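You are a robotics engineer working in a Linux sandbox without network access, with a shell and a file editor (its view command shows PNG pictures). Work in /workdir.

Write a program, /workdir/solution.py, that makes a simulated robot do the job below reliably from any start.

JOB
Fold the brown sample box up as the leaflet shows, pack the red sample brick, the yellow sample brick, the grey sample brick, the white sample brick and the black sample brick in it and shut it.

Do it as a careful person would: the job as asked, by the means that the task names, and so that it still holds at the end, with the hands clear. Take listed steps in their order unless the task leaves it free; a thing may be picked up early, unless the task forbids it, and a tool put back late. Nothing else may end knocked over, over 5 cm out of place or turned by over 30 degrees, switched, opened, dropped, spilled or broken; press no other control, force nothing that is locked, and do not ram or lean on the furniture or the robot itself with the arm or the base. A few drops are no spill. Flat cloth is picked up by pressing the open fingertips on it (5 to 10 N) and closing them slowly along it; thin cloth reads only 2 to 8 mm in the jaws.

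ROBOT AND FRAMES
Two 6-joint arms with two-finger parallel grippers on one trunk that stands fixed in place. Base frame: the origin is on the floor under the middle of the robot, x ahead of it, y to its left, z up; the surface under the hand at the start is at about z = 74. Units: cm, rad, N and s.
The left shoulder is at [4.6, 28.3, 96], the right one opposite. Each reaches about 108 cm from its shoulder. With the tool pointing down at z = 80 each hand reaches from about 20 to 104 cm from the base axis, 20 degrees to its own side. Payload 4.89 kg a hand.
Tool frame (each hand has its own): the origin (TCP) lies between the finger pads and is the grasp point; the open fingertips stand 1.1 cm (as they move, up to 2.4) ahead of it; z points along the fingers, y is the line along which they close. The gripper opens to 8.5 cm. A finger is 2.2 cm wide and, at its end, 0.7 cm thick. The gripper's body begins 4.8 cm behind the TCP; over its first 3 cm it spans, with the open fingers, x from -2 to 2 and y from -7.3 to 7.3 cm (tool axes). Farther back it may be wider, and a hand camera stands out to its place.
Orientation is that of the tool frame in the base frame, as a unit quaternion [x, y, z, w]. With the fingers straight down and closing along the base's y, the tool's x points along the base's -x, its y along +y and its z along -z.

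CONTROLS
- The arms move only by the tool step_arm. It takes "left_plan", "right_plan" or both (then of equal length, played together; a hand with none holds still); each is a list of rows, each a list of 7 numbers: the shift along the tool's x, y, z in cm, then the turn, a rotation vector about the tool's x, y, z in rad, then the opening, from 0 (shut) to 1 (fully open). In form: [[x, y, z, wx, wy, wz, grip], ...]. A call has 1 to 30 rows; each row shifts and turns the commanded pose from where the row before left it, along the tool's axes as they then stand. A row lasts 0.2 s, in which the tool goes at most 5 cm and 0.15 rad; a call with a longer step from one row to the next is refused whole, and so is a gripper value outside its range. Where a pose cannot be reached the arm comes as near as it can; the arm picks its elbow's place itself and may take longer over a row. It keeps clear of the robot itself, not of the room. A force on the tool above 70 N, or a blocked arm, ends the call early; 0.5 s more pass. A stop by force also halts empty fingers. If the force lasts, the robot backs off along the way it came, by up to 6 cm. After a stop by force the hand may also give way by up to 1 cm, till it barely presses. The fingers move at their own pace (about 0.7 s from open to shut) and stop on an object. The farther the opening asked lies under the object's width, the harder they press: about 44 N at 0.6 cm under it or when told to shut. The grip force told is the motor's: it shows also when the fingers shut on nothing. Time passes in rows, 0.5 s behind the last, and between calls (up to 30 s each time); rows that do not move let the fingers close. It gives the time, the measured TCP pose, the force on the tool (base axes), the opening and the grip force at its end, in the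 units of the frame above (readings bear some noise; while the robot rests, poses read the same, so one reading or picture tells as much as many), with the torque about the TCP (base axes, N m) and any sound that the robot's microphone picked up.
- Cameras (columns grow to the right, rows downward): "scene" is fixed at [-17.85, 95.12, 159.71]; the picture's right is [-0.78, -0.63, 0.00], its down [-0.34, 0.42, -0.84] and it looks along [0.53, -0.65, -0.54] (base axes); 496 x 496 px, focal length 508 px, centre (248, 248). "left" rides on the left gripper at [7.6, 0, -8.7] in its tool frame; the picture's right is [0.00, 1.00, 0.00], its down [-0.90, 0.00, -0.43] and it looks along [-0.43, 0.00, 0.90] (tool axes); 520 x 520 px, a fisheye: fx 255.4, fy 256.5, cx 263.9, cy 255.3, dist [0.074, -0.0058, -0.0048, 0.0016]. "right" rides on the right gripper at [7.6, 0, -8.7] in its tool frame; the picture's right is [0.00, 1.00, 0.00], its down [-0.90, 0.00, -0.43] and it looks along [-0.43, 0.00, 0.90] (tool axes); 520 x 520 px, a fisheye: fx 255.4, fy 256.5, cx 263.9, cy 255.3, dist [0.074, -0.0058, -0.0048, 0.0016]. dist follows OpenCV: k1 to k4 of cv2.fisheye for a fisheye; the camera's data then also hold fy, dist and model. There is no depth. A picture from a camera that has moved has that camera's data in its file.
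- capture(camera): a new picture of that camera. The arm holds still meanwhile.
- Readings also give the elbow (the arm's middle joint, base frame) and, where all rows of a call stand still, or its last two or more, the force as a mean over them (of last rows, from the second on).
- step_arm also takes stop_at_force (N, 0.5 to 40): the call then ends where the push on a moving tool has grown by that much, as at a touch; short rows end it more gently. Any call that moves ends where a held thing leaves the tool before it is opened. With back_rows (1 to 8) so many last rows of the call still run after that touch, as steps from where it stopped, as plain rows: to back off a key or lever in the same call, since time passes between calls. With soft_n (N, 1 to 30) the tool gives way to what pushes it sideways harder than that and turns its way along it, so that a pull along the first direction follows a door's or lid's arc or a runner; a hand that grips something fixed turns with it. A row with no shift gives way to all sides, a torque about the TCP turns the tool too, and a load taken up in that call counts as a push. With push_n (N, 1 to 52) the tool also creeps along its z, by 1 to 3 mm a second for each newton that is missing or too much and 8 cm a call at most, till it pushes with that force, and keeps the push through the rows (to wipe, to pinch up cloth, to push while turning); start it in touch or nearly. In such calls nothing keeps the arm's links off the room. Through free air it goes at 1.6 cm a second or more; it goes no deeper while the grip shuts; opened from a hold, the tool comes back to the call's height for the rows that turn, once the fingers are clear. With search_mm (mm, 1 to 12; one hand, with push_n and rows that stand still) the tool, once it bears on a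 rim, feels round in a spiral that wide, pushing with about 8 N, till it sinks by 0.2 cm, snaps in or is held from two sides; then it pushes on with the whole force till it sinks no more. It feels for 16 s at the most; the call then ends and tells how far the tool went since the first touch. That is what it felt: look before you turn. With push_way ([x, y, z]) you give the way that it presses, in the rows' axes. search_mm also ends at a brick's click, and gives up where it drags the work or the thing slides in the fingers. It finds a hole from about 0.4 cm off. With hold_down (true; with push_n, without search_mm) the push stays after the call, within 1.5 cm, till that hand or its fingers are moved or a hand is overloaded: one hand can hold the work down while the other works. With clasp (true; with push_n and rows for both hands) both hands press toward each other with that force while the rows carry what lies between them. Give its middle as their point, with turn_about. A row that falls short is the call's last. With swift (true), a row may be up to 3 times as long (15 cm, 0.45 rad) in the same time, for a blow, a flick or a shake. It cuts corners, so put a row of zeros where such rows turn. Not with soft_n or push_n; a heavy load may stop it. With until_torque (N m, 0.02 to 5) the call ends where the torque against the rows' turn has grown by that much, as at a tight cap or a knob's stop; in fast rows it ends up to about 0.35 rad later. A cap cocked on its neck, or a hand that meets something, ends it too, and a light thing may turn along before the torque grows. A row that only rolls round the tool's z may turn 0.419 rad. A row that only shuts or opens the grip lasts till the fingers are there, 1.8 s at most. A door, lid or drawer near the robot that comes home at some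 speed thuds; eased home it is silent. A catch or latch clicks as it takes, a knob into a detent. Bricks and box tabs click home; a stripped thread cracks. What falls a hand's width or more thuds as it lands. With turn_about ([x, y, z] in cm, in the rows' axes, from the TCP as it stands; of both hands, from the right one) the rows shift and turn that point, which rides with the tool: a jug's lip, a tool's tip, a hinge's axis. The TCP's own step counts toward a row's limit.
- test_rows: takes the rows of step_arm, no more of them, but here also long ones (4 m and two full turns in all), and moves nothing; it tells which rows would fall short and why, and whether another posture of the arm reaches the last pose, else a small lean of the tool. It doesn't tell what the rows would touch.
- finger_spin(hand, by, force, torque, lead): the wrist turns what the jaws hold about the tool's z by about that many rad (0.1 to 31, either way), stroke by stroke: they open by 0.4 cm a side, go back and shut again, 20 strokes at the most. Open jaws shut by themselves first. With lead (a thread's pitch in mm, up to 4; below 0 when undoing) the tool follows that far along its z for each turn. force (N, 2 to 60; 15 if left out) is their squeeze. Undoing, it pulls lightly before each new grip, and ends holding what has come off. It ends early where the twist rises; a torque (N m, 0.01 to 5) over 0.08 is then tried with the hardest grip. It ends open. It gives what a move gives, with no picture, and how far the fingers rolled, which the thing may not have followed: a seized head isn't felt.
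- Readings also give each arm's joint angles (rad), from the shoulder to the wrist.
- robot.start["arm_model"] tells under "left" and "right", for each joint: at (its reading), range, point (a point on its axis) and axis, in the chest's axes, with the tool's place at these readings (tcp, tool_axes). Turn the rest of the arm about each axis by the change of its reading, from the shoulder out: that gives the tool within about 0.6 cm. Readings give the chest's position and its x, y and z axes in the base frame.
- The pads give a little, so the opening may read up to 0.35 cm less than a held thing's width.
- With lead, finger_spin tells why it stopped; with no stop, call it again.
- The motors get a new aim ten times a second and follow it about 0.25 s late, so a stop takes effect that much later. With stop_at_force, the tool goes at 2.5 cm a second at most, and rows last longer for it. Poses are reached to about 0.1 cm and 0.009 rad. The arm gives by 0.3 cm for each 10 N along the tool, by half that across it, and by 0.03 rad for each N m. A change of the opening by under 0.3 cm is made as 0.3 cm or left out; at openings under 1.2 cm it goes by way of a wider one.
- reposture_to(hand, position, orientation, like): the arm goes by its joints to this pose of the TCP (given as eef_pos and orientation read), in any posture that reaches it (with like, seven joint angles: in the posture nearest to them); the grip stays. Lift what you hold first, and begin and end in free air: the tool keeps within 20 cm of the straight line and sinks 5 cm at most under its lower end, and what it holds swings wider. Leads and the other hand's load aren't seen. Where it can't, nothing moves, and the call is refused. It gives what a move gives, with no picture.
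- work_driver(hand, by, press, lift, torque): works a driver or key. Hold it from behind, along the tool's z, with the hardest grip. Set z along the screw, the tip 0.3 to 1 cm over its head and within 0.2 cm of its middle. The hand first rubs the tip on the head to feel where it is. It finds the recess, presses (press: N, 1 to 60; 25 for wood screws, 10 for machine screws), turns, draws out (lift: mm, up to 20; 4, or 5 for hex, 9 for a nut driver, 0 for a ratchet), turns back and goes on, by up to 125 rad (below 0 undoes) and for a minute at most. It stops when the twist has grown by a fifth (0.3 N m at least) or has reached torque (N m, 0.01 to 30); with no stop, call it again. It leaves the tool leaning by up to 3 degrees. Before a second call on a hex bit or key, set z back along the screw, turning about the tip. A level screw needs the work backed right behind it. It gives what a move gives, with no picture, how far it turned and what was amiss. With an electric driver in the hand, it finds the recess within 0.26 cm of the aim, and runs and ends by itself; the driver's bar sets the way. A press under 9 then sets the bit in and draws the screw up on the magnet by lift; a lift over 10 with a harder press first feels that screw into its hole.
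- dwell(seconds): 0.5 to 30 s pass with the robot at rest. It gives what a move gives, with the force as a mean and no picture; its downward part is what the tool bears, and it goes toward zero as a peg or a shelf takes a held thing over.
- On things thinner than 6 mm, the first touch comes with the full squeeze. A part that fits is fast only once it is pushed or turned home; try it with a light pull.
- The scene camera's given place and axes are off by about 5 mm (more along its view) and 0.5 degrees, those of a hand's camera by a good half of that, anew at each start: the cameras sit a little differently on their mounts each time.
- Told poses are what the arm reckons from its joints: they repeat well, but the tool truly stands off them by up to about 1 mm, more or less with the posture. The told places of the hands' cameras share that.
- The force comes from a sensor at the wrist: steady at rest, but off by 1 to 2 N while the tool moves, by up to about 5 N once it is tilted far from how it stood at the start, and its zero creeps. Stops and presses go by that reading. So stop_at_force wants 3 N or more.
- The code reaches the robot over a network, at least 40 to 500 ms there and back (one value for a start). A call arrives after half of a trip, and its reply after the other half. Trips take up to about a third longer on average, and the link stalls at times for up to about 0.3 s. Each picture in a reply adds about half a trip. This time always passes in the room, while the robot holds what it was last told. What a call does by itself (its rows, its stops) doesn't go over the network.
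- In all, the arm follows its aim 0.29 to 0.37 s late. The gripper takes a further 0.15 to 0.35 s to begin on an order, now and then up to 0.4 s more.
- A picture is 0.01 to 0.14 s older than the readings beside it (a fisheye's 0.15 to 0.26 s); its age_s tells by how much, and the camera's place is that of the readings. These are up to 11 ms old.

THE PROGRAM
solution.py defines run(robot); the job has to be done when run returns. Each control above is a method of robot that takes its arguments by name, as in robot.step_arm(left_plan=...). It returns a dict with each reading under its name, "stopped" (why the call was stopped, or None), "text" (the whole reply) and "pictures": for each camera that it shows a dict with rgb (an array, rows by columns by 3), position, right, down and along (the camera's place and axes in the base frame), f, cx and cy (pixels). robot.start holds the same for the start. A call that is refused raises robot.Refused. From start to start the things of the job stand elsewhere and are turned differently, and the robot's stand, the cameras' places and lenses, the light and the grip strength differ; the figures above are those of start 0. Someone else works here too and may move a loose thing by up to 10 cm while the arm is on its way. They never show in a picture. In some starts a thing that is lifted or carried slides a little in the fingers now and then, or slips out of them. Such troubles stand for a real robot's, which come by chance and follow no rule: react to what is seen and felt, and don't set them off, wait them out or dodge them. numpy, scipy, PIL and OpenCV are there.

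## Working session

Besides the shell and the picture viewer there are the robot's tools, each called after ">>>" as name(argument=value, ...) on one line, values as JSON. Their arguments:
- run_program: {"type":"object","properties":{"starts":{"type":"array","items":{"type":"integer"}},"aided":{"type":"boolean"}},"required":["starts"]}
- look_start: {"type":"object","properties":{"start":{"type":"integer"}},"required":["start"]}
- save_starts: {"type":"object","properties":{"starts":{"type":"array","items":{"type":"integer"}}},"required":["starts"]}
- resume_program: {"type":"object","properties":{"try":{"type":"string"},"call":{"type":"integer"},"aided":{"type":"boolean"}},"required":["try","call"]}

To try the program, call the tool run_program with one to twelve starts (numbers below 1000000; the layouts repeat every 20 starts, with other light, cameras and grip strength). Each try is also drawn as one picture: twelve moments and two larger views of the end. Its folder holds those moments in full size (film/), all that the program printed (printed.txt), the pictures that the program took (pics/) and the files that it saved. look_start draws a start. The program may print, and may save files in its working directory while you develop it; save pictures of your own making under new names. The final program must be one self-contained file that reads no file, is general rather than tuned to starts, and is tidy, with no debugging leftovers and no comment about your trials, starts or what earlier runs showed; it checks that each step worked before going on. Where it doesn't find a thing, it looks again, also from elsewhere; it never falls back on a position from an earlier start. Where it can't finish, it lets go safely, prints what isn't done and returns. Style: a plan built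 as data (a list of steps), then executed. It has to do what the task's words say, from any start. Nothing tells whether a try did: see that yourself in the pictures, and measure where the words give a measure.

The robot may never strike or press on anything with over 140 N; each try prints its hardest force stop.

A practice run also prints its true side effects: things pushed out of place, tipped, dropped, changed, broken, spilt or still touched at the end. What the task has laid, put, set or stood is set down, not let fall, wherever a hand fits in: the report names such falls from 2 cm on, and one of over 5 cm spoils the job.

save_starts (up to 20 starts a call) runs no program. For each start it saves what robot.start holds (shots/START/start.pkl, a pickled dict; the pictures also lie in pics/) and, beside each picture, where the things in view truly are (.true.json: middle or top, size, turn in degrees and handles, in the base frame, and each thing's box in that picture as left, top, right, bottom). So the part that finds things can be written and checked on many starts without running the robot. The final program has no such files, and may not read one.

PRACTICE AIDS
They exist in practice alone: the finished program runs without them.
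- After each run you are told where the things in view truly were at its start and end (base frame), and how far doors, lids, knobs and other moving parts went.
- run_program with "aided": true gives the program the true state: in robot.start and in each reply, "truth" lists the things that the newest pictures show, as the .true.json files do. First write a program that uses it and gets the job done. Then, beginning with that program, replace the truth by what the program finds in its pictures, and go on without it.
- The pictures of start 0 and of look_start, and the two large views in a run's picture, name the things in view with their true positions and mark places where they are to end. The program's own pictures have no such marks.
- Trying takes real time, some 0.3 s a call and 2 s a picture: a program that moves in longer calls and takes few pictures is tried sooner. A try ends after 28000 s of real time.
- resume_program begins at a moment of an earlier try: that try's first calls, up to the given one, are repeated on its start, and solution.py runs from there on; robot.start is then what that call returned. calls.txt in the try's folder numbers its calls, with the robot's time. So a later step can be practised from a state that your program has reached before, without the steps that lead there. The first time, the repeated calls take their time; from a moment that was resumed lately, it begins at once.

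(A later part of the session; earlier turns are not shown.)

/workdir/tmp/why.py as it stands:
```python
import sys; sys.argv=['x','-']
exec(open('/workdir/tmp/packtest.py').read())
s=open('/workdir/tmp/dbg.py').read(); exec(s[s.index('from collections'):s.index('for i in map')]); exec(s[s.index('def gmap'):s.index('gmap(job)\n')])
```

```bash
cd /workdir && cat dev/log.py; cat build.sh; cat tmp/rand.py
```

```text
# ===== practice-only logging =====
import time as _time, traceback as _tb, pickle as _pk
np.set_printoptions(precision=2, suppress=True, linewidth=220)
SHORT={'right side':'Rs','left side':'Ls','right front ear':'RFe','left front ear':'LFe','right back ear':'RBe','left back ear':'LBe','front wall':'Fw','wall top':'Wt','inner wall':'Iw','back wall':'Bw','lid':'Lid','left lid wing':'Lw','right lid wing':'Rw','lid flap':'Fl','left wing':'Lw','right wing':'Rw','flap':'Fl'}
class _L:
    f=None; job=None; T={}; now={}; n=0; clock=0; t0=_time.time(); pic=0; fit=None; mis=None
def _log(*a):
    if _L.f is None: _L.f=open('log.txt','w')
    print(f'[{_L.n} {_L.clock:.0f}s]',*a,file=_L.f,flush=True)
def _angles(T): return ' '.join(f"{SHORT[n[17:]]}={t['now']:.0f}" for n,t in sorted(T.items()) if n[17:] in SHORT and abs(t.get('now',0))>0.5)
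def _where():
    st=[f for f in _tb.extract_stack() if f.name not in ('play','move','push','press','_where','call','<module>','run','_run','attempt','perform','grip','shift','_see','wrapped') and 'solution' in f.filename]
    return '>'.join(f.name for f in st[-3:])+(f':{st[-1].lineno}' if st else '')
def _module():
    import sys,types
    m=types.ModuleType(__name__); m.__dict__.update(globals()); sys.modules[__name__]=m
class _Robot:
    def __init__(s,r): _module(); s.r=r; s.start=r.start; s.Refused=r.Refused; s.note(r.start)
    def note(s,r):
        _L.clock=r.get('clock',_L.clock)
        if r.get('truth'): _L.now={t['name']:t for t in r['truth']}; _L.T.update(_L.now)
    def __getattr__(s,name):
        def call(**k):
            _L.n+=1
            r=getattr(s.r,name)(**k); s.note(r); job=_L.job; out=''
            if name=='capture': _L.pic+=1; _log('capture',k['camera'],_L.pic,_where()); return r
            for h in HANDS:
                if h+'_plan' in k or name=='dwell' and h in job.holding:
                    at=Pose(vec(*r[h+'_eef_pos']),Rotation.from_quat(r[h+'_orientation']).as_matrix(),r[h+'_opening']); P=job.scene.box or ROOM
                    out+=f" {h[0]}:{P.from_base(tip_of(at))} F{(P.axes.T@vec(*r[h+'_contact_force'])).round(0)} w{at.width:.2f} r{len(k.get(h+'_plan',[]))}"
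            txt=' | '.join(l[:160] for l in r['text'].split('\n') if not l.startswith(('left_','right_','chest','clock','left joints','right joints')))
            _log(_where(),out,*[f'{a}={b:.0f}' for a,b in k.items() if a in('push_n','stop_at_force','seconds')],txt)
            return r
        return call
def _boxerr(place):
    b=_L.now.get('brown sample box')
    return f"err({place.from_base(vec(*b['centre']))[:2]},{wrap(b['yaw']-place.yaw):.1f},t{b['tilt']})" if b else ''
_fit,_mis=fit_box,misfit
def fit_box(views,place,folds,doubts,cameras=()):
    r=_fit(views,place,folds,doubts,cameras)
    _log('  FIT',f'({r[0].x:.2f},{r[0].y:.2f},{r[0].yaw:.1f}) moved({place.from_base(r[0].origin)[:2]},{wrap(r[0].yaw-place.yaw):.1f})',_boxerr(r[0]),f'agree {r[2]:.0f}',' '.join(f'{SHORT[n]}={a:.0f}' for n,a in sorted(r[1].items()) if abs(a)>1.5),'| TRUE',_angles(_L.now),*[c.mount for c in cameras])
    if len(views)>1: _pk.dump(([(dict(v.picture),np.packbits(v.colours[...,0]>8),list(_L.job.cameras.values()).index(v.camera),v.camera.table) for v in views],_L.T),open(f'cal_{_L.n:03d}.pkl','wb'))
    else:
        v=views[0]; _pk.dump((dict(v.picture,spheres=_L.job.hands.spheres()),v.camera.mount,v.camera.table,(place.x,place.y,place.yaw),folds,doubts,(r[0].x,r[0].y,r[0].yaw),r[1],_L.now),open(f'fit_{_L.n:03d}.pkl','wb'))
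    return r
def misfit(view,solids,g):
    r=_mis(view,solids,g); _log('  MISFIT',f'{r:.1f}'); return r
_nb=Job.note_bricks
def note_bricks(self,views):
    r=_nb(self,views); out=[]
    for n,b in r.items():
        t=_L.T.get(n+' sample brick')
        out.append(f"{n}({b.place.x:.1f},{b.place.y:.1f},{b.place.yaw:.0f},h{b.height})"+(f"err({b.place.from_base(vec(*t['centre']))[:2]},{wrap(2*(t['yaw']-b.place.yaw))/2:.0f})" if t else ''))
    if out: _log('  BRICKS',*out)
    return r
Job.note_bricks=note_bricks
_attempt=attempt
def attempt(job,step,*a,**k):
    _L.job=job; _log('=====',step.name)
    try: ok=_attempt(job,step,*a,**k)
    except Exception: _log(_tb.format_exc()); raise
    b=job.scene.box
    if PRINT_STEPS and _L.T: job.robot.capture(camera='scene')
    if not ok or PRINT_STEPS: print(f"{_L.n} {_L.clock:.0f}s {step.name[:26]}: {'ok' if ok else 'FAILED'}",b and f'({b.x:.0f},{b.y:.0f},{b.yaw:.0f})',_angles(_L.now))
    try: _pk.dump({k:v for k,v in job.__dict__.items() if k not in('robot','hands','scene','cameras')}|{'scene':job.scene.__dict__,'aims':job.hands.aims,'heard':job.hands.clicks,'cameras':job.cameras,'next':PLAN.index(step)+1,'arm_model':job.robot.start['arm_model'],'chest':{k:job.robot.start[k] for k in ('chest position','chest axes')}},open(f'state_{PLAN.index(step):02d}_{_L.n}.pkl','wb'))
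    except Exception as e: _log('no state',e)
    return ok and step.name!=STOP_AFTER
_print=print
def print(*a,**k):
    if 'file' not in k: _log('PRINT',*a)
    _print(*a,**k)
PRINT_STEPS=False; STOP_AFTER=None
_run=run
def run(robot):
    _run(_Robot(robot)); print(f'{_L.n} calls, {_L.clock:.0f} s, real {_time.time()-_L.t0:.0f} s;',_angles(_L.T))
#!/bin/bash
# usage: build.sh [extra files appended for practice]
cd /workdir; cat src/a_base.py src/b_vision.py src/c_motion.py src/d_skills.py src/e_job.py "$@" > solution.py; python3 -m py_compile solution.py && wc -l solution.py
"""Dry runs on made-up layouts."""
import sys; ARGS=sys.argv[1:]
exec(open('/workdir/tmp/why.py').read())
F0=Fake
def poly(P): return cv2.convexHull(P[:,:2].astype(np.float32))
def inside(H,P): return min(cv2.pointPolygonTest(H,(float(x),float(y)),True) for x,y in P[:,:2])
class Fake(F0):
    def __init__(s,seed):
        rng=np.random.default_rng(seed); F0.__init__(s,seed%20); T=poly(s.table)
        while True:
            s.L=Place(rng.uniform(68,90),rng.uniform(18,50),rng.uniform(-103,-77))
            s.leaf=s.L.to_base(np.array([(u,v,z) for u in (-21,21) for v,z in ((-9.65,0),(9.65,0),(0,26.5))]))
            if inside(T,s.leaf)<-3: continue
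            k=rng.random(); yaw=rng.uniform(-125,-65) if k<.45 else rng.uniform(55,115) if k<.7 else rng.uniform(-180,180)
            mid=vec(rng.uniform(41,72),rng.uniform(-18,11),0); s.box0=Place(*(mid-turn(Z,yaw)@V*6)[:2],yaw); P=surface(box_solids(s.box0,{}))
            if inside(T,P)<0 or max(cv2.pointPolygonTest(poly(s.leaf),(float(x),float(y)),True) for x,y in P[:,:2])>-0.5: continue
            s.bricks={}
            for n in BRICKS:
                for _ in range(200):
                    p=Place(rng.uniform(27,82),rng.uniform(-46,-3) if n in BRICKS[:3] else rng.uniform(10,42),rng.uniform(0,180)); b=Brick(p,3,1.9); Q=surface([b.corners()])
                    if inside(T,Q)>2 and cdist(Q[:,:2],P[:,:2]).min()>2.5 and all(o.place.distance(p)>8.5 for o in s.bricks.values()) and max(cv2.pointPolygonTest(poly(s.leaf),(float(x),float(y)),True) for x,y in Q[:,:2])<-4: s.bricks[n]=b; break
            if len(s.bricks)==5: break
        s.leafpts=cKDTree(np.vstack([np.linspace(np.linspace(s.leaf[k],s.leaf[k+3],30),np.linspace(s.leaf[2],s.leaf[5],30),20).reshape(-1,3) for k in (0,1)]))
        s.start=dict(s.start,pictures={h:s.render(h) for h in HANDS}); s.near=99
        s.desc=f'box({s.box0.x:.0f},{s.box0.y:.0f},{s.box0.yaw:.0f}) leaf({s.L.x:.0f},{s.L.y:.0f},{s.L.yaw:.0f})'
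def one(seed):
    r,job=dry(seed); print('      ',r.desc,flush=True); return r,job
for seed in (range(int(ARGS[0]),int(ARGS[1])) if ARGS else ()): one(seed)
```

```bash
cd /workdir && cat src/c_motion.py
```

```text
# ------------------------------------------------------------------------------------ moving

OPEN = 8.5
LENS = vec(7.6, 0, -8.7)
Pose = namedtuple('Pose', 'p R width')


def tip_depth(width):
    """How far the fingertips stand ahead of the TCP; the fingers swing on an arc."""
    return 2.43 - 5.715 * (1 - np.sqrt(1 - ((width / 2 - 0.6) / 5.715) ** 2))


def pose(tip, R, width, finger=0):
    """The pose that puts a fingertip's inner edge (finger -1 or 1, along the tool's y) or their middle at tip."""
    return Pose(tip - R @ vec(0, finger * width / 2, tip_depth(width)), R, width)


def tip_of(at):
    return at.p + at.R[:, 2] * tip_depth(min(at.width, OPEN))


def shifted(at, shift):
    return at._replace(p=at.p + shift)


def opened(at, width):
    return at._replace(width=width)


def rotation_between(a, b):
    return Rotation.from_matrix(a.R.T @ b.R).as_rotvec()


class Arm:
    """One arm's kinematics, elbow up, and its bulk as spheres."""

    JOINTS = [0, 1, 3, 4, 5, 6]

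    def __init__(self, model, start):
        chest, origin = np.array(start['chest axes'], float).T, vec(*start['chest position'])
        self.rest, self.limits = np.array(model['at'])[self.JOINTS], np.array(model['range'])[self.JOINTS]
        self.points = np.array(model['point'])[self.JOINTS] @ chest.T + origin
        self.axes = np.array([unit(a) for a in np.array(model['axis'])[self.JOINTS]]) @ chest.T
        self.p = chest @ model['tcp'] + origin
        self.R = Rotation.from_matrix(chest @ np.array(model['tool_axes']).T).as_matrix()
        self.hand_length = (self.p - self.points[4]) @ self.R[:, 2]
        wrist, normal = self.wrist(self), self.axes[1]
        self.offset, self.drop = (wrist - self.points[0]) @ normal, (wrist - self.points[3]) @ self.axes[4]
        self.sense = np.sign(cross(normal, self.R[:, 2]) @ self.axes[4])
        self.links = np.diff(self.points[1:4], axis=0)
        self.lengths = [np.linalg.norm(cross(link, normal)) for link in self.links]

    def wrist(self, at):
        return at.p - self.hand_length * at.R[:, 2]

    def forward(self, joints):
        """The TCP's position, the tool's axes and a point on each joint's axis."""
        R, shift, points = np.eye(3), np.zeros(3), []
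        for point, axis, change in zip(self.points, self.axes, np.degrees(joints - self.rest)):
            points.append(R @ point + shift)
            R = R @ turn(axis, change)
            shift = points[-1] - R @ point
        return R @ self.p + shift, R @ self.R, points

    def inverse(self, at):
        """The joint angles for a pose, or None."""
        z, reach = at.R[:, 2], self.wrist(at) - self.points[0]
        level = reach * vec(1, 1, 0)
        if level @ level < (abs(self.offset) + 3) ** 2:
            return None
        normal = unit(self.offset * level + np.sqrt(level @ level - self.offset ** 2) * cross(Z, level))
        pitch = self.sense * unit(cross(normal, z))
        span = reach - self.drop * pitch
        span -= normal * (span @ normal)
        upper, lower = self.lengths
        bend = (upper ** 2 + span @ span - lower ** 2) / (2 * upper * np.linalg.norm(span))
        if abs(bend) >= 1:
            return None
        elbow = upper * turn(normal, -np.degrees(np.arccos(bend))) @ unit(span)
        R, joints = np.eye(3), []
        for axis, old, new in zip(self.axes, (self.axes[1], *self.links, self.axes[4], self.R[:, 2], self.R[:, 0]),
                                  (normal, elbow, span - elbow, pitch, z, at.R[:, 0])):
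            k, old = R @ axis, R @ old
            joints.append(np.arctan2(k @ cross(old, new), old @ new - (k @ old) * (k @ new)))
            R = R @ turn(axis, np.degrees(joints[-1]))
        middle = self.limits.mean(1)
        return middle + np.radians(wrap(np.degrees(self.rest + joints - middle)))

    def slack(self, joints):
        """How many radians the joints are from their ends, or the wrist from lying straight."""
        return min(*(joints - self.limits[:, 0]), *(self.limits[:, 1] - joints), joints[4] - 0.15)

    def spheres(self, at, joints):
        """Rows of (x, y, z, radius) that fill the arm."""
        _, shoulder, elbow, first, second, _ = points = self.forward(joints)[2]
        wrist, outer = self.wrist(at), elbow + 0.95 * (shoulder - points[0])
        return chain((shoulder, outer, 5.5, 11), (outer, elbow, 6, 4), (elbow, first, 4.2, 13),
                     (first - 0.2 * (second - first), second, 4.2, 5), (second - 0.2 * (wrist - second), wrist, 4.2, 5))


def chain(*rods):
    return np.vstack([np.column_stack([np.linspace(a, b, count), np.full(count, radius)])
                      for a, b, radius, count in rods])


HAND_SPHERES = chain(((0, 0, -26), (0, 0, -11), 4.2, 6), ((0, -3, -7), (0, 3, -7), 2.4, 3),
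                     ((8, 0, -9), (-4.5, 0, -11), 2.6, 6))


def hand_spheres(at):
    half, depth = at.width / 2, tip_depth(min(at.width, OPEN))
    fingers = [(x, side * y, z, radius) for side in (-1, 1) for x, y, z, radius in (
        (-0.55, half + 0.35, depth - 0.55, 0.55), (0.55, half + 0.35, depth - 0.55, 0.55),
        (-0.3, half + 0.7, depth - 1.15, 0.65), (0.3, half + 0.7, depth - 1.15, 0.65), (0, half + 0.4, depth - 2, 1.0),
        (0, half + 1.2, depth - 4.2, 1.3), (0, half / 4 + 4.2, -5.5, 2))]
    spheres = np.vstack([HAND_SPHERES, fingers])
    spheres[:, :3] = at.p + spheres[:, :3] @ at.R.T
    return spheres


def gap(spheres, points):
    """How near the spheres come to any of the points."""
    return np.min(cKDTree(points).query(spheres[:, :3])[0] - spheres[:, 3]) if len(points) else np.inf


class Scene:
    """What is known of the things on the table. Packed bricks are placed in the box's frame."""

    def __init__(self):
        self.box, self.folds, self.bricks, self.packed, self.ground = None, {}, {}, {}, Ground([], [])

    def solids(self):
        return box_solids(self.box, self.folds) if self.box else []

    def packed_corners(self, name):
        return self.box.to_base(ROOM.from_base(self.packed[name].corners()) + CARD * Z)

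    def in_tray(self, brick):
        return 'back wall' in self.folds and np.all(np.abs(self.box.from_base(brick.place.origin)[:2]) < (9.7, 7.5))

    def side_of(self, brick):
        return 1 if self.box.from_base(brick.place.origin)[0] > 0 else -1

    def room_at(self, place, overhang=0.0):
        """The cm that the box would have to spare there, from the table's edge and from all that is tall."""
        solids = box_solids(place, self.folds)
        floor = solids[0] + (place.origin - solids[0]) * overhang
        return min(self.ground.inside(floor).min() - 0.5, self.ground.clearance(surface(solids)).min() - 1.5)

    def raised_points(self, without=None, density=1):
        """Points on all of the box and the bricks that stands up from the table."""
        loose = [brick.corners() for name, brick in self.bricks.items() if name != without]
        points = surface(self.solids() + loose + [self.packed_corners(name) for name in self.packed], density)
        return points[points[:, 2] > TABLE + 0.6]


class Hands:
    """Moves the hands through poses that are given in the box's frame, unless another place is named."""

    def __init__(self, robot, scene):
        self.robot, self.scene, self.reading = robot, scene, robot.start
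        self.arms = {hand: Arm(robot.start['arm_model'][hand], robot.start) for hand in HANDS}
        self.aims = {hand: self.measured(hand) for hand in HANDS}
        self.clicks, self.load, self.room = 0, None, np.inf

    def call(self, control, **arguments):
        """Calls one of the robot's controls, keeps its readings and counts the clicks that were heard."""
        reply = control(**arguments)
        self.reading = {**self.reading, **reply}
        self.clicks += ' '.join(re.findall('heard.*', reply['text'])).count('click')
        return reply

    def measured(self, hand):
        return Pose(vec(*self.reading[hand + '_eef_pos']),
                    Rotation.from_quat(self.reading[hand + '_orientation']).as_matrix(), self.opening(hand))

    def opening(self, hand):
        return self.reading[hand + '_opening']

    def force(self, hand):
        return vec(*self.reading[hand + '_contact_force'])

    def holds(self, hand, size):
        return abs(self.opening(hand) - size) < min(0.7, 0.6 * size)

    @contextlib.contextmanager
    def carrying(self, hand, name):
        """Meanwhile a move ends as soon as the thing that is held leaves the jaws."""
        self.load = hand, name, max(self.opening(hand) / 2, self.opening(hand) - 0.7)
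        try:
            yield
        finally:
            self.load = None

    def spheres(self):
        """Rows of (x, y, z, radius) that fill both hands and arms."""
        poses = {hand: self.measured(hand) for hand in HANDS}
        return np.vstack([hand_spheres(at) for at in poses.values()] + [
            self.arms[hand].spheres(at, vec(*self.reading[hand + '_joint angles'])[Arm.JOINTS])
            for hand, at in poses.items()])

    def settle(self, hand):
        """Goes on from where the hand truly is."""
        self.aims[hand] = opened(self.measured(hand), self.aims[hand].width)

    def to_base(self, at, place=None):
        place = place or self.scene.box
        return Pose(place.to_base(at.p), place.axes @ at.R, at.width)

    def to_box(self, at):
        return Pose(self.scene.box.from_base(at.p), self.scene.box.axes.T @ at.R, at.width)

    def aim(self, hand):
        return self.to_box(self.aims[hand])

    def felt_tip(self, hand):
        return tip_of(self.to_box(self.measured(hand)))

    def move(self, hand, poses, step=4.5, place=None, **options):
        return self.play({hand: [self.to_base(at, place) for at in poses]}, step, **options)

    def move_both(self, paths, step):
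        self.play({hand: [self.to_base(at) for at in poses] for hand, poses in paths.items()}, step)

    def shift(self, hand, shifts, step=4.5, **options):
        """Moves by each of the shifts from where the hand is aimed now."""
        return self.move(hand, [shifted(self.aim(hand), shift) for shift in shifts], step, **options)

    def grip(self, hand, width, rows=4):
        self.play({hand: [opened(self.aims[hand], width)] * rows}, 1)

    def push(self, hand, force, poses, **options):
        """Goes through the poses while the hand creeps along the force to keep it up."""
        way, newtons = self.scene.box.axes @ unit(force), float(np.linalg.norm(force))
        self.move(hand, poses, push_n=newtons, push_way=(self.aims[hand].R.T @ way).tolist(), **options)
        aim = self.aims[hand]
        give = 0.015 * newtons * (1 + abs(way @ aim.R[:, 2]))
        self.aims[hand] = shifted(aim, way * ((self.measured(hand).p - aim.p) @ way + give))

    def press(self, hand, force, rows, **options):
        self.push(hand, force, [self.aim(hand)] * rows, **options)

    def wait(self, seconds):
        self.call(self.robot.dwell, seconds=seconds)

    def divide(self, paths, step):
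        """Cuts the hands' paths into rows, in step with each other: a list of {hand: pose}."""
        rows, last = [], {hand: self.aims[hand] for hand in paths}
        for poses in zip(*paths.values()):
            goal = dict(zip(paths, poses))
            turns = {hand: rotation_between(last[hand], goal[hand]) for hand in paths}
            count = max(int(max(np.linalg.norm(goal[hand].p - last[hand].p) / step,
                                np.linalg.norm(turns[hand]) / 0.145) + 0.999) for hand in paths) or 1
            for part in np.arange(1, count + 1) / count:
                rows.append({hand: Pose(at.p + part * (goal[hand].p - at.p),
                                        at.R @ Rotation.from_rotvec(part * turns[hand]).as_matrix(), goal[hand].width)
                             for hand, at in last.items()})
            last = goal
        return rows

    def play(self, paths, step, **options):
        """Plays paths of poses in the base frame. Tells whether a touch that was asked for ended them."""
        rows = self.divide(paths, step)
        while rows:
            batch, rows = rows[:30], rows[30:]
            plans = {}
            for hand in paths:
                poses = [self.aims[hand]] + [row[hand] for row in batch]
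                plans[hand + '_plan'] = [[*map(float, a.R.T @ (b.p - a.p)), *map(float, rotation_between(a, b)),
                                          float(min(b.width / OPEN, 1))] for a, b in zip(poses, poses[1:])]
            text = self.call(self.robot.step_arm, **plans, **options)['text']
            self.aims.update(batch[-1])
            if self.load and self.opening(self.load[0]) < self.load[2]:
                self.settle(self.load[0])
                raise Trouble(f'the {self.load[1]} slipped out')
            if not self.reading['stopped'] and 'out of reach' not in text:
                continue
            for hand in paths:
                self.settle(hand)
            if 'as much as was asked' in text:
                return True
            if 'left the tool' not in text:
                raise Trouble('an arm was held up: ' + ' '.join(re.findall('.*(?:stopped|out of reach).*', text)))
            rows = batch[int(re.search(r'stopped in row (\d+)', text).group(1)):] + rows
            rows = self.divide({hand: [row[hand] for row in rows or batch[-1:]] for hand in paths}, 4.5)
        return False

    def rise(self, hand, height):
        """Lifts the fingertips straight up to a height over the table."""
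        aim = self.aims[hand]
        if tip_of(aim)[2] < TABLE + height - 0.1:
            self.play({hand: [shifted(aim, Z * (TABLE + height - tip_of(aim)[2]))]}, 4.5)

    def reach(self, hand, goal, place=None, heights=(10, 17, 24, 32), room=0.8):
        """Goes up, across and down to a pose, as low over the things on the table as is safe."""
        goal, points = self.to_base(goal, place), self.scene.raised_points()
        for height, straight in itertools.product(heights, (True, False)):
            trial = self.rehearse(Hands.rise, hand, height)
            path = trial and trial.route(hand, goal, height, straight)
            trial = path and trial.rehearse(Rehearsal.play, {hand: path}, 4.5)
            if trial and trial.gap_to(points) > room:
                self.rise(hand, height)
                self.settle(hand)
                self.play({hand: path}, 4.5)
                self.settle(hand)
                self.play({hand: [goal]}, 4.5)
                return
        raise Trouble(f'the {hand} hand has no free way')

    def route(self, hand, goal, height, straight):
        """Poses to above the goal: the joints turn evenly, and with straight the tips keep to a line."""
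        arm, start = self.arms[hand], self.aims[hand]
        goal = shifted(goal, Z * max(0, TABLE + height - tip_of(goal)[2]))
        first, last = arm.inverse(start), arm.inverse(goal)
        if first is None or last is None:
            return None
        path = []
        for part in np.linspace(0, 1, int(np.abs(last - first).max() / 0.125) + 2)[1:-1]:
            p, R, _ = arm.forward(first + part * (last - first))
            line = start.p + part * (goal.p - start.p)
            path.append(Pose(line if straight else vec(p[0], p[1], max(p[2], line[2])), R, goal.width))
        return path + [goal]

    def need_room(self, cm):
        """Notes the least room that was to spare; less than none is trouble."""
        self.room = min(self.room, cm)
        if cm < 0:
            raise Trouble('there is no room')

    def rehearse(self, skill, *arguments):
        """Goes through a skill in thought. Gives the rehearsal, or None if the arms can't do it."""
        rehearsal = Rehearsal(self)
        try:
            skill(rehearsal, *arguments)
        except Trouble:
            return None
        return rehearsal

    def choose(self, skill, options, enough=0.0, avoid=()):
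        """The first options that leave the arms enough room for a skill, or else those that leave the most."""
        best, most = None, -1
        for arguments in options:
            rehearsal = self.rehearse(skill, *arguments)
            if rehearsal and rehearsal.room > most and rehearsal.gap_to(avoid) > 0.25:
                best, most = arguments, rehearsal.room
                if most >= enough:
                    break
        if best is None:
            raise Trouble(f'the arms have no room to {skill.__name__.replace("_", " ")}')
        return best

    def perform(self, skill, options, enough=0.0, avoid=()):
        skill(self, *self.choose(skill, options, enough, avoid))


class Rehearsal(Hands):
    """Hands that move only in thought, and keep the space that they sweep and the least room that is left."""

    def __init__(self, hands):
        self.arms, self.aims, self.scene = hands.arms, dict(hands.aims), copy.copy(hands.scene)
        self.scene.folds, self.scene.bricks = dict(self.scene.folds), dict(self.scene.bricks)
        self.swept, self.room, self.bulks = [], np.inf, {}

    def measured(self, hand):
        return self.aims[hand]

    def opening(self, hand):
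        return self.aims[hand].width

    def force(self, hand):
        return np.zeros(3)

    def holds(self, hand, size):
        return True

    def push(self, hand, force, poses, **options):
        self.move(hand, poses[-1:])

    def wait(self, seconds):
        pass

    def bulk(self, hand):
        at, arm = self.aims[hand], self.arms[hand]
        if self.bulks.get(hand, [None])[0] is not at:
            joints = arm.inverse(at)
            if joints is None:
                raise Trouble('out of reach')
            own = hand_spheres(at)
            self.bulks[hand] = at, own, np.vstack([own, arm.spheres(at, joints)]), arm.slack(joints)
        return self.bulks[hand][1:]

    def play(self, paths, step, **options):
        for row in self.divide(paths, 4.5):
            self.aims.update(row)
            for hand in row:
                own, whole, slack = self.bulk(hand)
                other = self.bulk(OTHER[hand])[1]
                self.swept.append(own)
                self.need_room(min(20 * (slack - 0.06),
                                   np.min(cdist(whole[:, :3], other[:, :3]) - whole[:, 3:] - other[:, 3]) - 0.5,
                                   np.min(self.scene.ground.clearance(whole[:, :3]) - whole[:, 3]) - 1,
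                                   4 * (np.min((whole[:, 2] - whole[:, 3])[whole[:, 3] > 2]) - TABLE - 0.5)))
        return False

    def gap_to(self, points):
        """How near the hands came to any of the points."""
        return gap(np.vstack(self.swept), points) if self.swept else np.inf
```

```bash
cd /workdir && cat src/d_skills.py
```

```text
# ------------------------------------------------------------------------------------ skills
# Each skill takes the hands, real or rehearsing, and works in the box's frame. A flip of 1 or -1
# chooses between the two ways round in which the jaws can stand.

MID = CARD / 2
FRONT_WALL_V = -7.07
WALL_HEIGHT = 5.0
ROLL_U = 1.5
ENTRY_U = 7.1
OVER_WALL = 4.95


def park(hands, hand):
    """Takes a hand out of the way, high up on its own side."""
    side = 1 if hand == 'left' else -1
    goal = pose(vec(44, 40 * side, 34), frame(-Z, V), hands.aims[hand].width)
    if np.linalg.norm(ROOM.to_base(goal.p) - hands.aims[hand].p) > 2:
        hands.reach(hand, goal, ROOM, heights=(24, 34, 12))


def hover(hands, hand, eye, roll, lean=np.eye(3)):
    """Puts a hand's camera at a point over the table, looking down or leaning from there by a rotation."""
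    R = lean @ turn(Z, roll) @ frame(-Z, V)
    hands.reach(hand, Pose(eye - R @ LENS, R, hands.aims[hand].width), ROOM)
    hands.grip(hand, hands.aims[hand].width, 2)


def press_floor(hands, hand, spot, away, flip=1):
    """Holds the blank down with shut fingers that lean away from the working hand."""
    R = turn(cross(Z, away), 20) @ frame(-Z, flip * cross(-Z, away))
    hands.reach(hand, pose(spot + Z * 3, R, 0))
    hands.move(hand, [pose(spot + Z * 0.7, R, 0)])
    hands.press(hand, -22 * Z, 6, hold_down=True)


def leaning_out(hands, side):
    """How far the top of a side wall stands out beyond its foot."""
    return max(0, 4.6 * cos(hands.scene.folds.get(SIDE[side] + ' side', 90)))


def pinch(hands, hand, point, across, thickness, width=3.2):
    """Takes hold of a standing wall from above."""
    at = pose(point, frame(-Z, across), width)
    hands.reach(hand, shifted(at, Z * (WALL_HEIGHT + 1 - point[2])))
    if hands.move(hand, [shifted(at, Z * (WALL_HEIGHT - 1.2 - point[2]))], stop_at_force=8):
        raise Trouble('the fingers landed on the wall')
    hands.move(hand, [at] + [opened(at, 0)] * 4)
    if not hands.holds(hand, thickness):
        raise Trouble('the fingers missed the wall')


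def pinch_side(hands, hand, side, flip=-1):
    pinch(hands, hand, vec(9.65 * side, 2, 0.8), flip * U, 0.3, min(7, 2.4 + 2 * leaning_out(hands, side)))


def pinch_front(hands, hand):
    pinch(hands, hand, vec(0, FRONT_WALL_V, 1.2), -V, 0.95)


def let_go(hands, hand):
    """Opens a pinch and lifts the fingers off the wall."""
    hands.settle(hand)
    hands.grip(hand, 3.2, 3)
    hands.rise(hand, 10)


def way(start, goal, spin, middle=None):
    """Places from start to goal, turning by spin; the way bends through a middle point if there is one."""
    ends = [(start.x, start.y), middle or ((start.x + goal.x) / 2, (start.y + goal.y) / 2), (goal.x, goal.y)]
    points = np.array([ends[0], ends[1], ends[1], ends[2]], float)
    spins = (0, 0, spin, spin) if middle else (0, spin / 2, spin / 2, spin)
    stops = np.column_stack([points, start.yaw + np.array(spins)])
    return [Place(*stop) for a, b in zip(stops, stops[1:])
            for stop in np.linspace(a, b, int(np.max(np.abs(b - a) / (2.5, 2.5, 7)) + 1.999))[1:]] or [goal]


def place_under(at, grasp):
    """Where a thing lies that is held, in its own frame, at the grasp, when the hand is at a pose."""
    axes = at.R @ grasp.R.T
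    return Place(*(at.p - axes @ grasp.p)[:2], np.degrees(np.arctan2(axes[1, 0], axes[0, 0])))


def carry(hands, hand, places):
    """Takes the pinched box through these places, just clear of the table, and sets it down at the last."""
    held, scene = opened(hands.to_box(hands.measured(hand)), 0), hands.scene
    rooms = [scene.room_at(place, overhang=0.8) for place in [scene.box] + places]
    hands.need_room((min(rooms[1:]) - min(0, rooms[0])) / 2)
    lifted = shifted(held, 1.3 * Z)
    try:
        with hands.carrying(hand, 'box'):
            hands.move(hand, [lifted], step=1)
            hands.settle(hand)
            hands.play({hand: [hands.to_base(lifted, place) for place in places]}, 2.6)
    finally:
        scene.box = place_under(hands.aims[hand], held)
    hands.move(hand, [held], step=1)


def fold_side(hands, hand, side, v, flip):
    """Pries a side wall off the table by its edge, gets a finger under it and bends it over."""
    name, out, length = SIDE[side] + ' side', side * U, 4.6

    def on_wall(radius, angle, behind=0.0):
        return (vec(9.65 * side, v, MID) + out * (radius * cos(angle) + behind * sin(angle))
                + Z * (radius * sin(angle) - behind * cos(angle)))

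    def finger_at(point, lean, width):
        return pose(point, turn(cross(Z, out), lean) @ frame(-Z, flip * out), width, flip)

    def finger():
        aim = hands.aim(hand)
        return tip_of(aim) + aim.R[:, 1] * flip * aim.width / 2

    def find_edge():
        """Feels for the table beside the wall, and slides in until the wall's edge stops the finger."""
        for dig in (0.07, 0.15, 0.25):
            hands.move(hand, [finger_at(edge + 0.7 * out + z * Z, 3, OPEN) for z in (1.5, 0.2)])
            hands.press(hand, -7 * Z, 8)
            table = (hands.felt_tip(hand) + hands.aim(hand).R[:, 1] * flip * OPEN / 2)[2]
            if hands.scene.folds.get(name, 0) >= 6:
                return table
            hands.move(hand, [finger_at(edge + 0.05 * out + (table - dig) * Z, 3, OPEN)], step=0.3)
            hands.press(hand, -15 * out, 5)
            if (hands.felt_tip(hand) - edge) @ out + OPEN / 2 > -0.6:
                return table
            hands.shift(hand, [1.5 * Z])
        raise Trouble(f'the finger slides over the {name}')

    edge = on_wall(length, 0) * vec(1, 1, 0)
    hands.reach(hand, finger_at(edge + 0.7 * out + 3 * Z, 3, OPEN))
    edge[2] = find_edge()
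    if hands.scene.folds.get(name, 0) < 6:
        start = finger() - on_wall(length, 0)
        hands.push(hand, -15 * out, [finger_at(start + on_wall(length, a), 3, OPEN) for a in range(4, 33, 4)])
        hands.settle(hand)
        hands.shift(hand, [1.5 * out])

    edge[2] += 0.15
    hands.move(hand, [finger_at(edge + shift, 12, 5) for shift in (0.8 * out + 1.5 * Z, 0.8 * out, 0)], step=1)
    if hands.scene.folds.get(name, 0) < 30:
        hands.press(hand, -6 * out, 4)
        start = finger() - on_wall(length, 8)
        hands.push(hand, -6 * out,
                   [finger_at(start + on_wall(length, 8 + a), 12 + 0.6 * a, 5) for a in range(4, 37, 4)])
        hands.settle(hand)

    angles = np.linspace(60, 155, 10)
    hands.move(hand, [finger_at(on_wall(3, a, MID), 33.6, 5) for a in angles], step=0.8)
    hands.wait(6)
    hands.move(hand, [finger_at(on_wall(3, a, MID), 33.6, 5) for a in angles[::-1] + 2], step=0.8)
    hands.scene.folds[name] = 84
    hands.rise(hand, 12)


def fold_ear(hands, hand, side, end, flip=-1):
    """Sweeps an ear (end -1 at the front, 1 at the back) in with one finger and pinches it to the side wall."""
    R, inner = frame(-Z, flip * U), -flip * side

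    def behind_ear(angle, lift=0.35):
        """The finger's pad when a corner of the finger bears on the ear and draws its end up off the floor."""
        radius = np.interp(angle, (0, 35, 90, 90.1, 110, 140), (3, 4.4, 4.3, 3, 3, 3.6))
        depth = radius * sin(angle) - MID * cos(angle) - 1.3 * (angle <= 90)
        along = radius * cos(angle) + MID * sin(angle) + 1.1
        return vec(side * (9.65 - depth), end * (7.2 + along), np.interp(angle, (50, 100, 135), (0.8, 0.8 + lift, 1)))

    hands.reach(hand, pose(behind_ear(-10) + side * (0.6 + leaning_out(hands, side)) * U, R, 6, inner))
    unloaded = hands.force(hand)
    for lift in (0.35, 0.8, 1.2):
        hands.move(hand, [pose(behind_ear(a, lift), R, 6, inner) for a in range(0, 121, 10)], step=0.8)
        if np.linalg.norm(hands.force(hand) - unloaded) < 4.5:
            break
        hands.move(hand, [pose(behind_ear(a), R, 6, inner) for a in range(110, -1, -10)], step=0.8)
    else:
        raise Trouble('the ear sticks')
    for angle, gap in ((135, 0.7), (150, 0.2), (160, 0)):
        point = behind_ear(angle)
        hands.move(hand, [pose(point, R, 9.65 - abs(point[0]) + MID + gap, inner)] * 2, step=0.8)
    hands.wait(5)
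    hands.settle(hand)
    apart = pose(vec(10 * side, *point[1:]), R, 4, -inner)
    hands.move(hand, [apart] * 3 + [shifted(apart, 7 * Z)], step=1.2)
    hands.scene.folds[f'{SIDE[side]} {"back" if end > 0 else "front"} ear'] = 93


def roll_front(hands, hand, holder):
    """Stands the front wall up and rolls the inner wall over the ears; the holder pinches the left side wall."""
    def finger_at(u, v, z, lean, width):
        return pose(vec(u, v, z), turn(U, lean) @ frame(-Z, -V), width, -1)

    def rolling(angle, u, lean, width=None):
        """The far finger behind the inner wall when that has turned through this angle."""
        def along(a):
            return vec(-cos(a), sin(a))

        normal = vec(sin(angle), cos(angle))
        point = vec(-7.4, MID) + 8.4 * along(angle) if angle <= 90 else (
            vec(-7.4, 4.875) + 0.65 * along(45 + angle / 2) + 3 * along(angle))
        point -= normal * (MID + max(0, 0.7 * normal @ vec(cos(lean), sin(lean))))
        return finger_at(u, *point, lean, (point[0] + 7.55) / cos(lean) if width is None else width)

    held = hands.aim(holder)
    hands.reach(hand, finger_at(-6, -21, 10, 42, 0))
    hands.move(holder, [pose(tip_of(held) + 3.2 * Z, turn(U, -4) @ held.R, 0)], step=1)
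    hands.move(hand, [finger_at(-6, v, 0.9, 42, 0) for v in (-19.5, -16.4)])
    hands.move(holder, [held], step=1)
    for group in ([(a, -6, 42, 0) for a in (15, 22, 30)],
                  [(38, -6, 40, 1.5), (46, -5.5, 40, 3), (54, -4.5, 40, 4.6), (62, -3.5, 40, 4.6)],
                  [(a, min(ROLL_U, a / 8 - 11.25), 38, 4.6) for a in (70, 78, 86, 90, *range(100, 191, 10))],
                  [(205, ROLL_U, 33)] * 3, [(220, ROLL_U, 27)] * 3):
        hands.move(hand, [rolling(*stage) for stage in group], step=0.8)
    for lean, z in ((18, 2.6), (8, 1.6), (0, 0.55)):
        hands.move(hand, [finger_at(ROLL_U, -7.55 + 3.5 * cos(lean), z, lean, 3.5)] * 2, step=0.8)
    for width in (2.6, 1.9, 1.3, 0.6):
        hands.move(hand, [finger_at(ROLL_U, -7.55 + max(width, 0.9), 0.55, 0, width)] * 3, step=0.8)
    hands.wait(2)
    hands.move(hand, [astride_front(0.6, 1.5)] * 3)
    hands.scene.folds.update({'front wall': 89, 'wall top': 84, 'inner wall': 95})


def astride_front(z, width):
    return pose(vec(ROLL_U, FRONT_WALL_V, z), frame(-Z, -V), width)


def draw_tabs_down(hands, hand, width=0.6):
    """Squeezes the doubled front wall, which brings the tabs over their slots, and slides down it."""
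    hands.move(hand, [astride_front(1.6, 1.5)] + [astride_front(1.6, width)] * 4)
    hands.move(hand, [astride_front(z, width) for z in (1.2, 0.8, 0.5, 0.2, 0, 0, 0, 0.8)], step=0.5)
    hands.move(hand, [astride_front(0.9, 3.2)] * 3 + [astride_front(8, 3.2)])


def seat_front(hands, hand, newtons=22):
    """Presses on top of the front wall to push the tabs home."""
    hands.move(hand, [astride_front(8, 0)] * 3 + [astride_front(WALL_HEIGHT + 0.3, 0)])
    hands.press(hand, -newtons * Z, 8)
    hands.rise(hand, 8)


def lid_frame(back, lid=0.0):
    """The middle of the lid's crease, the way along the lid, and the way that its inner face looks."""
    return (vec(0, 7.4 + 4.75 * cos(back), MID + 4.75 * sin(back)),
            vec(0, cos(back + lid), sin(back + lid)), vec(0, -sin(back + lid), cos(back + lid)))


def raise_back(hands, hand, holder, side):
    """Tips the tray, gets a finger under the lid's wing and stands the back wall up with the lid."""
    R = turn(V, 45 * side) @ frame(-Z, -U)

    def behind_lid(angle):
        crease, along, inward = lid_frame(angle)
        under = 1 + min(1, angle / 45)
        back = (1.25 + under) * cos(angle) + 1.2 * sin(angle)
        return pose(crease + 8.25 * along - back * inward + side * (13 - under) * U, R, 0)

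    held = hands.aim(holder)
    hands.reach(hand, pose(vec(17 * side, 19, 10), R, 0))
    hands.move(holder, [pose(tip_of(held) + 1.9 * Z, turn(U, 9) @ held.R, 0)], step=1)
    hands.move(hand, [pose(vec(u * side, 20, 0.8), R, 0) for u in (16, 12)])
    hands.move(holder, [held], step=1)
    hands.move(hand, [behind_lid(a) for a in (*range(15, 86, 10), 92, 98)], step=1.5)
    hands.wait(3)
    hands.move(hand, [behind_lid(a) for a in (80, 65, 50, 35)] + [shifted(behind_lid(35), 6 * side * U)], step=2.5)
    hands.scene.folds['back wall'] = 38


def grasps(scene, name, jaws, lean=0):
    """The best poses, in a brick's frame, in which the open fingers fit round it to close along the way jaws."""
    brick = scene.bricks[name]
    span = abs(jaws @ vec(BRICK_LENGTH, brick.width, 0))
    others = brick.place.from_base(scene.raised_points(without=name, density=3))
    for height, aside, leeway in itertools.product((0.45, 1.3, 2.5), (0, 0.7, -0.7), (2.1, 1.3)):
        tip = aside * cross(Z, jaws) + (height + 1.1 * abs(sin(lean))) * Z
        shut = [pose(tip, turn(jaws, lean) @ frame(-Z, sign * jaws), span) for sign in (1, -1)]
        fingers = np.vstack([hand_spheres(opened(at, span + more)) for at in shut for more in (0, leeway)])
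        if tip[2] < brick.height - 0.4 and gap(fingers, others) > 0.25:
            return [opened(at, span + leeway) for at in shut]
    return []


def lower_into_tray(hands, hand, goal, side, heights):
    """Takes a brick just over a side wall, down inside it, and along the floor to above its slot."""
    entry = shifted(goal, (ENTRY_U * side - goal.p[0]) * U)
    low = 0.4 + max((brick.height for brick in hands.scene.packed.values() if (brick.place.x - goal.p[0]) * side > 1),
                    default=0)
    hands.reach(hand, shifted(entry, 8 * side * U + OVER_WALL * Z), heights=heights)
    hands.move(hand, [shifted(entry, z * Z) for z in (OVER_WALL, low + 2.2)], step=3)
    if hands.move(hand, [shifted(entry, low * Z)], stop_at_force=5):
        hands.shift(hand, [0.4 * Z])
    hands.shift(hand, [goal.p - entry.p], step=1.5)


def move_brick(hands, hand, name, grasp, place, side=0):
    """Takes a brick and sets it down at a place: on the table, or in the tray by way of that side."""
    scene, brick = hands.scene, hands.scene.bricks[name]
    span = abs(grasp.R[:, 1] @ vec(BRICK_LENGTH, brick.width, 0))
    park(hands, OTHER[hand])
    hands.reach(hand, shifted(grasp, (brick.height + 0.6) * Z), brick.place, room=0.1)
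    if hands.move(hand, [grasp], place=brick.place, stop_at_force=8):
        raise Trouble(f'the fingers landed on something at the {name} brick')
    hands.grip(hand, span - 1.2)
    if not hands.holds(hand, span):
        raise Trouble(f'the fingers missed the {name} brick')

    tips = tip_of(opened(grasp, span))[2]
    heights = tips + vec(6 if span < BRICK_LENGTH or scene.in_tray(brick) else 2.8, 6, 10, 17, 24)
    goal = shifted(hands.to_box(hands.to_base(opened(grasp, span - 1.2), place)), abs(side) * CARD * Z)
    del scene.bricks[name]
    try:
        with hands.carrying(hand, f'{name} brick'):
            if side:
                lower_into_tray(hands, hand, goal, side, heights)
            else:
                hands.reach(hand, shifted(goal, 2.6 * Z), heights=heights)
            hands.move(hand, [shifted(goal, (0.3 - tips) * Z)], stop_at_force=5)
    finally:
        scene.bricks[name] = brick._replace(place=place_under(hands.aims[hand], grasp))
    hands.grip(hand, span + 1, 3)
    hands.rise(hand, 8)


class Flange:
    """A wing (side -1 or 1) or the flap (side 0) of the raised lid, and a hand that comes at it aslant."""

    def __init__(self, folds, side, slant):
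        crease, along, self.inward = lid_frame(folds['back wall'], folds.get('lid', 0))
        if side:
            self.hinge, self.out, beside = crease + 9.22 * side * U + 8.6 * along, side * U, along
        else:
            self.hinge, self.out, beside = crease + 13.7 * along, along, U
        self.back = cos(slant) * beside + sin(slant) * self.out
        self.R, self.lead = frame(-self.back, self.inward), 1.1 * cos(slant)

    def clamped(self, angle, width, away=0.0):
        Q = turn(cross(self.out, self.inward), angle)
        return opened(pose(self.hinge + Q @ (2 * self.out + away * self.back), Q @ self.R, 0), width)

    def straddled(self, out, above, width):
        """One finger on either side of the lid, the upper one's corner this far out and above the crease."""
        return pose(self.hinge + (out + self.lead) * self.out + (above - width / 2) * self.inward, self.R, width)


def bend_flange(hands, hand, side, slant, peak):
    """Clamps a wing or the flap and turns it about its crease."""
    flange = Flange(hands.scene.folds, side, slant)
    hands.reach(hand, flange.clamped(0, 7.5, 4), heights=(22, 30), room=0)
    hands.move(hand, [flange.clamped(0, 7.5)] + [flange.clamped(0, 0)] * 4)
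    hands.move(hand, [flange.clamped(a, 0) for a in np.linspace(0, peak, 17)[1:]])
    hands.move(hand, [flange.clamped(a, 0) for a in np.linspace(peak, 75, 8)[1:]])
    hands.move(hand, [flange.clamped(75, 3)] * 3 + [flange.clamped(a, 3, 6) for a in (75, 50, 25)])
    hands.scene.folds[SIDE[side] + ' wing' if side else 'flap'] = 0.65 * (peak - 20)


def crimp_wing(hands, hand, side, slant, width):
    """Squeezes a bent wing down towards the lid, so that it springs back no farther than square."""
    flange = Flange(hands.scene.folds, side, slant)
    hands.reach(hand, shifted(flange.straddled(3.2, 2, 5), 2 * flange.back), heights=(0, 22, 30), room=0)
    hands.move(hand, [flange.straddled(out, above, 5) for out, above in (
        (3.2, 2), (1.7, 2.1), (0.7, 2.5), (0, 2.7), (-0.7, 2.8), (-1.4, 2.8))], step=1.5)
    hands.move(hand, [flange.straddled(*stage) for stage in [(-1.8, 2.9, 3.4)] * 2 + [(-2.3, 2.6, 3), (-2.8, 2.2, 2.6)]]
               + [flange.straddled(out, width - 0.2, width) for out in (-3.3, -3.8, -4.1, -4.1, -4.1)], step=1.5)
    hands.wait(6)
    clear = flange.straddled(3.5, 5, 6.2)
    hands.move(hand, [flange.straddled(-4.1, above, 6.2) for above in (4, 4, 5, 5)]
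               + [clear, shifted(clear, 3 * flange.back)], step=1.5)
    hands.scene.folds[SIDE[side] + ' wing'] = 90


def shut_lid(hands, hand, helper):
    """One hand brings the lid over and down; the helper keeps the box from sliding, then tucks the flap in.

    The lid's slope is its angle over the level: 90 upright, 0 shut.
    """
    span, back = 6.5, hands.scene.folds['back wall']

    def leaning(lean):
        return turn(U, lean) @ frame(-Z, -V)

    def behind_lid(wall, slope, radius, lean, gap=0.0):
        crease, along, inward = lid_frame(wall, 180 - slope - wall)
        jaws = vec(0, -cos(lean), sin(lean))
        point = crease + radius * along - (MID + gap + max(0, 0.7 * jaws @ inward)) * inward
        return pose(point - jaws * span / 2, leaning(-lean), span)

    def astride(slope):
        """One finger on the lid, the other behind the back wall."""
        crease, along, inward = lid_frame(86, 94 - slope)
        heel = vec(0, 7.85, 3.8)
        offset = crease - MID * inward - heel
        toe = offset + along * (np.sqrt((offset @ along) ** 2 - offset @ offset + span ** 2) - offset @ along)
        return pose(heel + toe / 2, leaning(-np.degrees(np.arctan2(toe[2], -toe[1]))), span)

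    def tucking(slope, bend):
        """Shut fingers on the flap, above the front wall, when the flap is bent this far."""
        crease, along, _ = lid_frame(86, 94 - slope)
        crease, hang = crease + 13.7 * along, slope + 90 - bend
        down, outward, jaws = vec(0, -sin(hang), -cos(hang)), vec(0, -cos(hang), sin(hang)), vec(0, cos(55), sin(55))
        radius = min(2.9, (crease[2] - 6.45) / cos(hang)) if hang < 57 else 2.9
        return pose(crease + radius * down + MID * outward + 0.7 * np.clip(4 * jaws @ outward, -1, 1) * jaws,
                    leaning(55), 0)

    def in_front(v, z):
        return pose(vec(0, v, z), leaning(55), 0)

    hands.reach(helper, in_front(-10, 3), heights=(12, 24))
    hands.move(helper, [in_front(-8, 3)])
    first = behind_lid(back - 5, 185 - back, 12, 50, 1)
    hands.reach(hand, shifted(first, 5 * V), heights=(22, 30), room=0)
    hands.move(hand, [first] + [behind_lid(wall, 180 - wall, 12 - 7 * part, 50 + 10 * part) for wall, part in zip(
        np.linspace(back, 90, 8), np.linspace(0, 1, 8))], step=1.5)
    hands.move(hand, [behind_lid(90, *stage) for stage in (
        (80, 5.2, 58), (70, 5.4, 55), (60, 5.6, 52), (50, 5.9, 48), (42, 6.1, 43))], step=1.5)
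    hands.move(hand, [astride(slope) for slope in (35, 29, 24)], step=1.5)
    hands.move(helper, [in_front(-11, 4), in_front(-11, tip_of(tucking(22, 45))[2] + 1)]
               + [tucking(22, bend) for bend in np.linspace(45, 108, 7)], step=1.5)
    for slopes in ((20, 18), (15, 12), (10, 8)):
        hands.move_both({hand: [astride(s) for s in slopes], helper: [tucking(s, 108) for s in slopes]}, 1.5)
    hands.move(helper, [in_front(-10, 6.5), in_front(-10, 8)], step=1.5)
    jammed = hands.move(hand, [astride(slope) for slope in (6, 3, 1)], stop_at_force=12)
    if not jammed:
        hands.move(helper, [in_front(-4.5, 8)])
        hands.move(helper, [in_front(-4.5, 5.4)], stop_at_force=15)
        hands.wait(3)
        hands.move(helper, [in_front(-5.5, 8), in_front(-10, 9)], step=1.5)
    hands.shift(hand, [vec(0, 0.3 * min(lift, 2), lift) for lift in (0.5, 0.9, 1.7, 3, 8)], step=1.5)
    hands.scene.folds.update({'back wall': 87, 'lid': 91, 'flap': 88})
```

```bash
cd /workdir && ./build.sh dev/log.py && rm -rf tmp/src_049 && cp -r src tmp/src_049
```

```text
1919 solution.py
```

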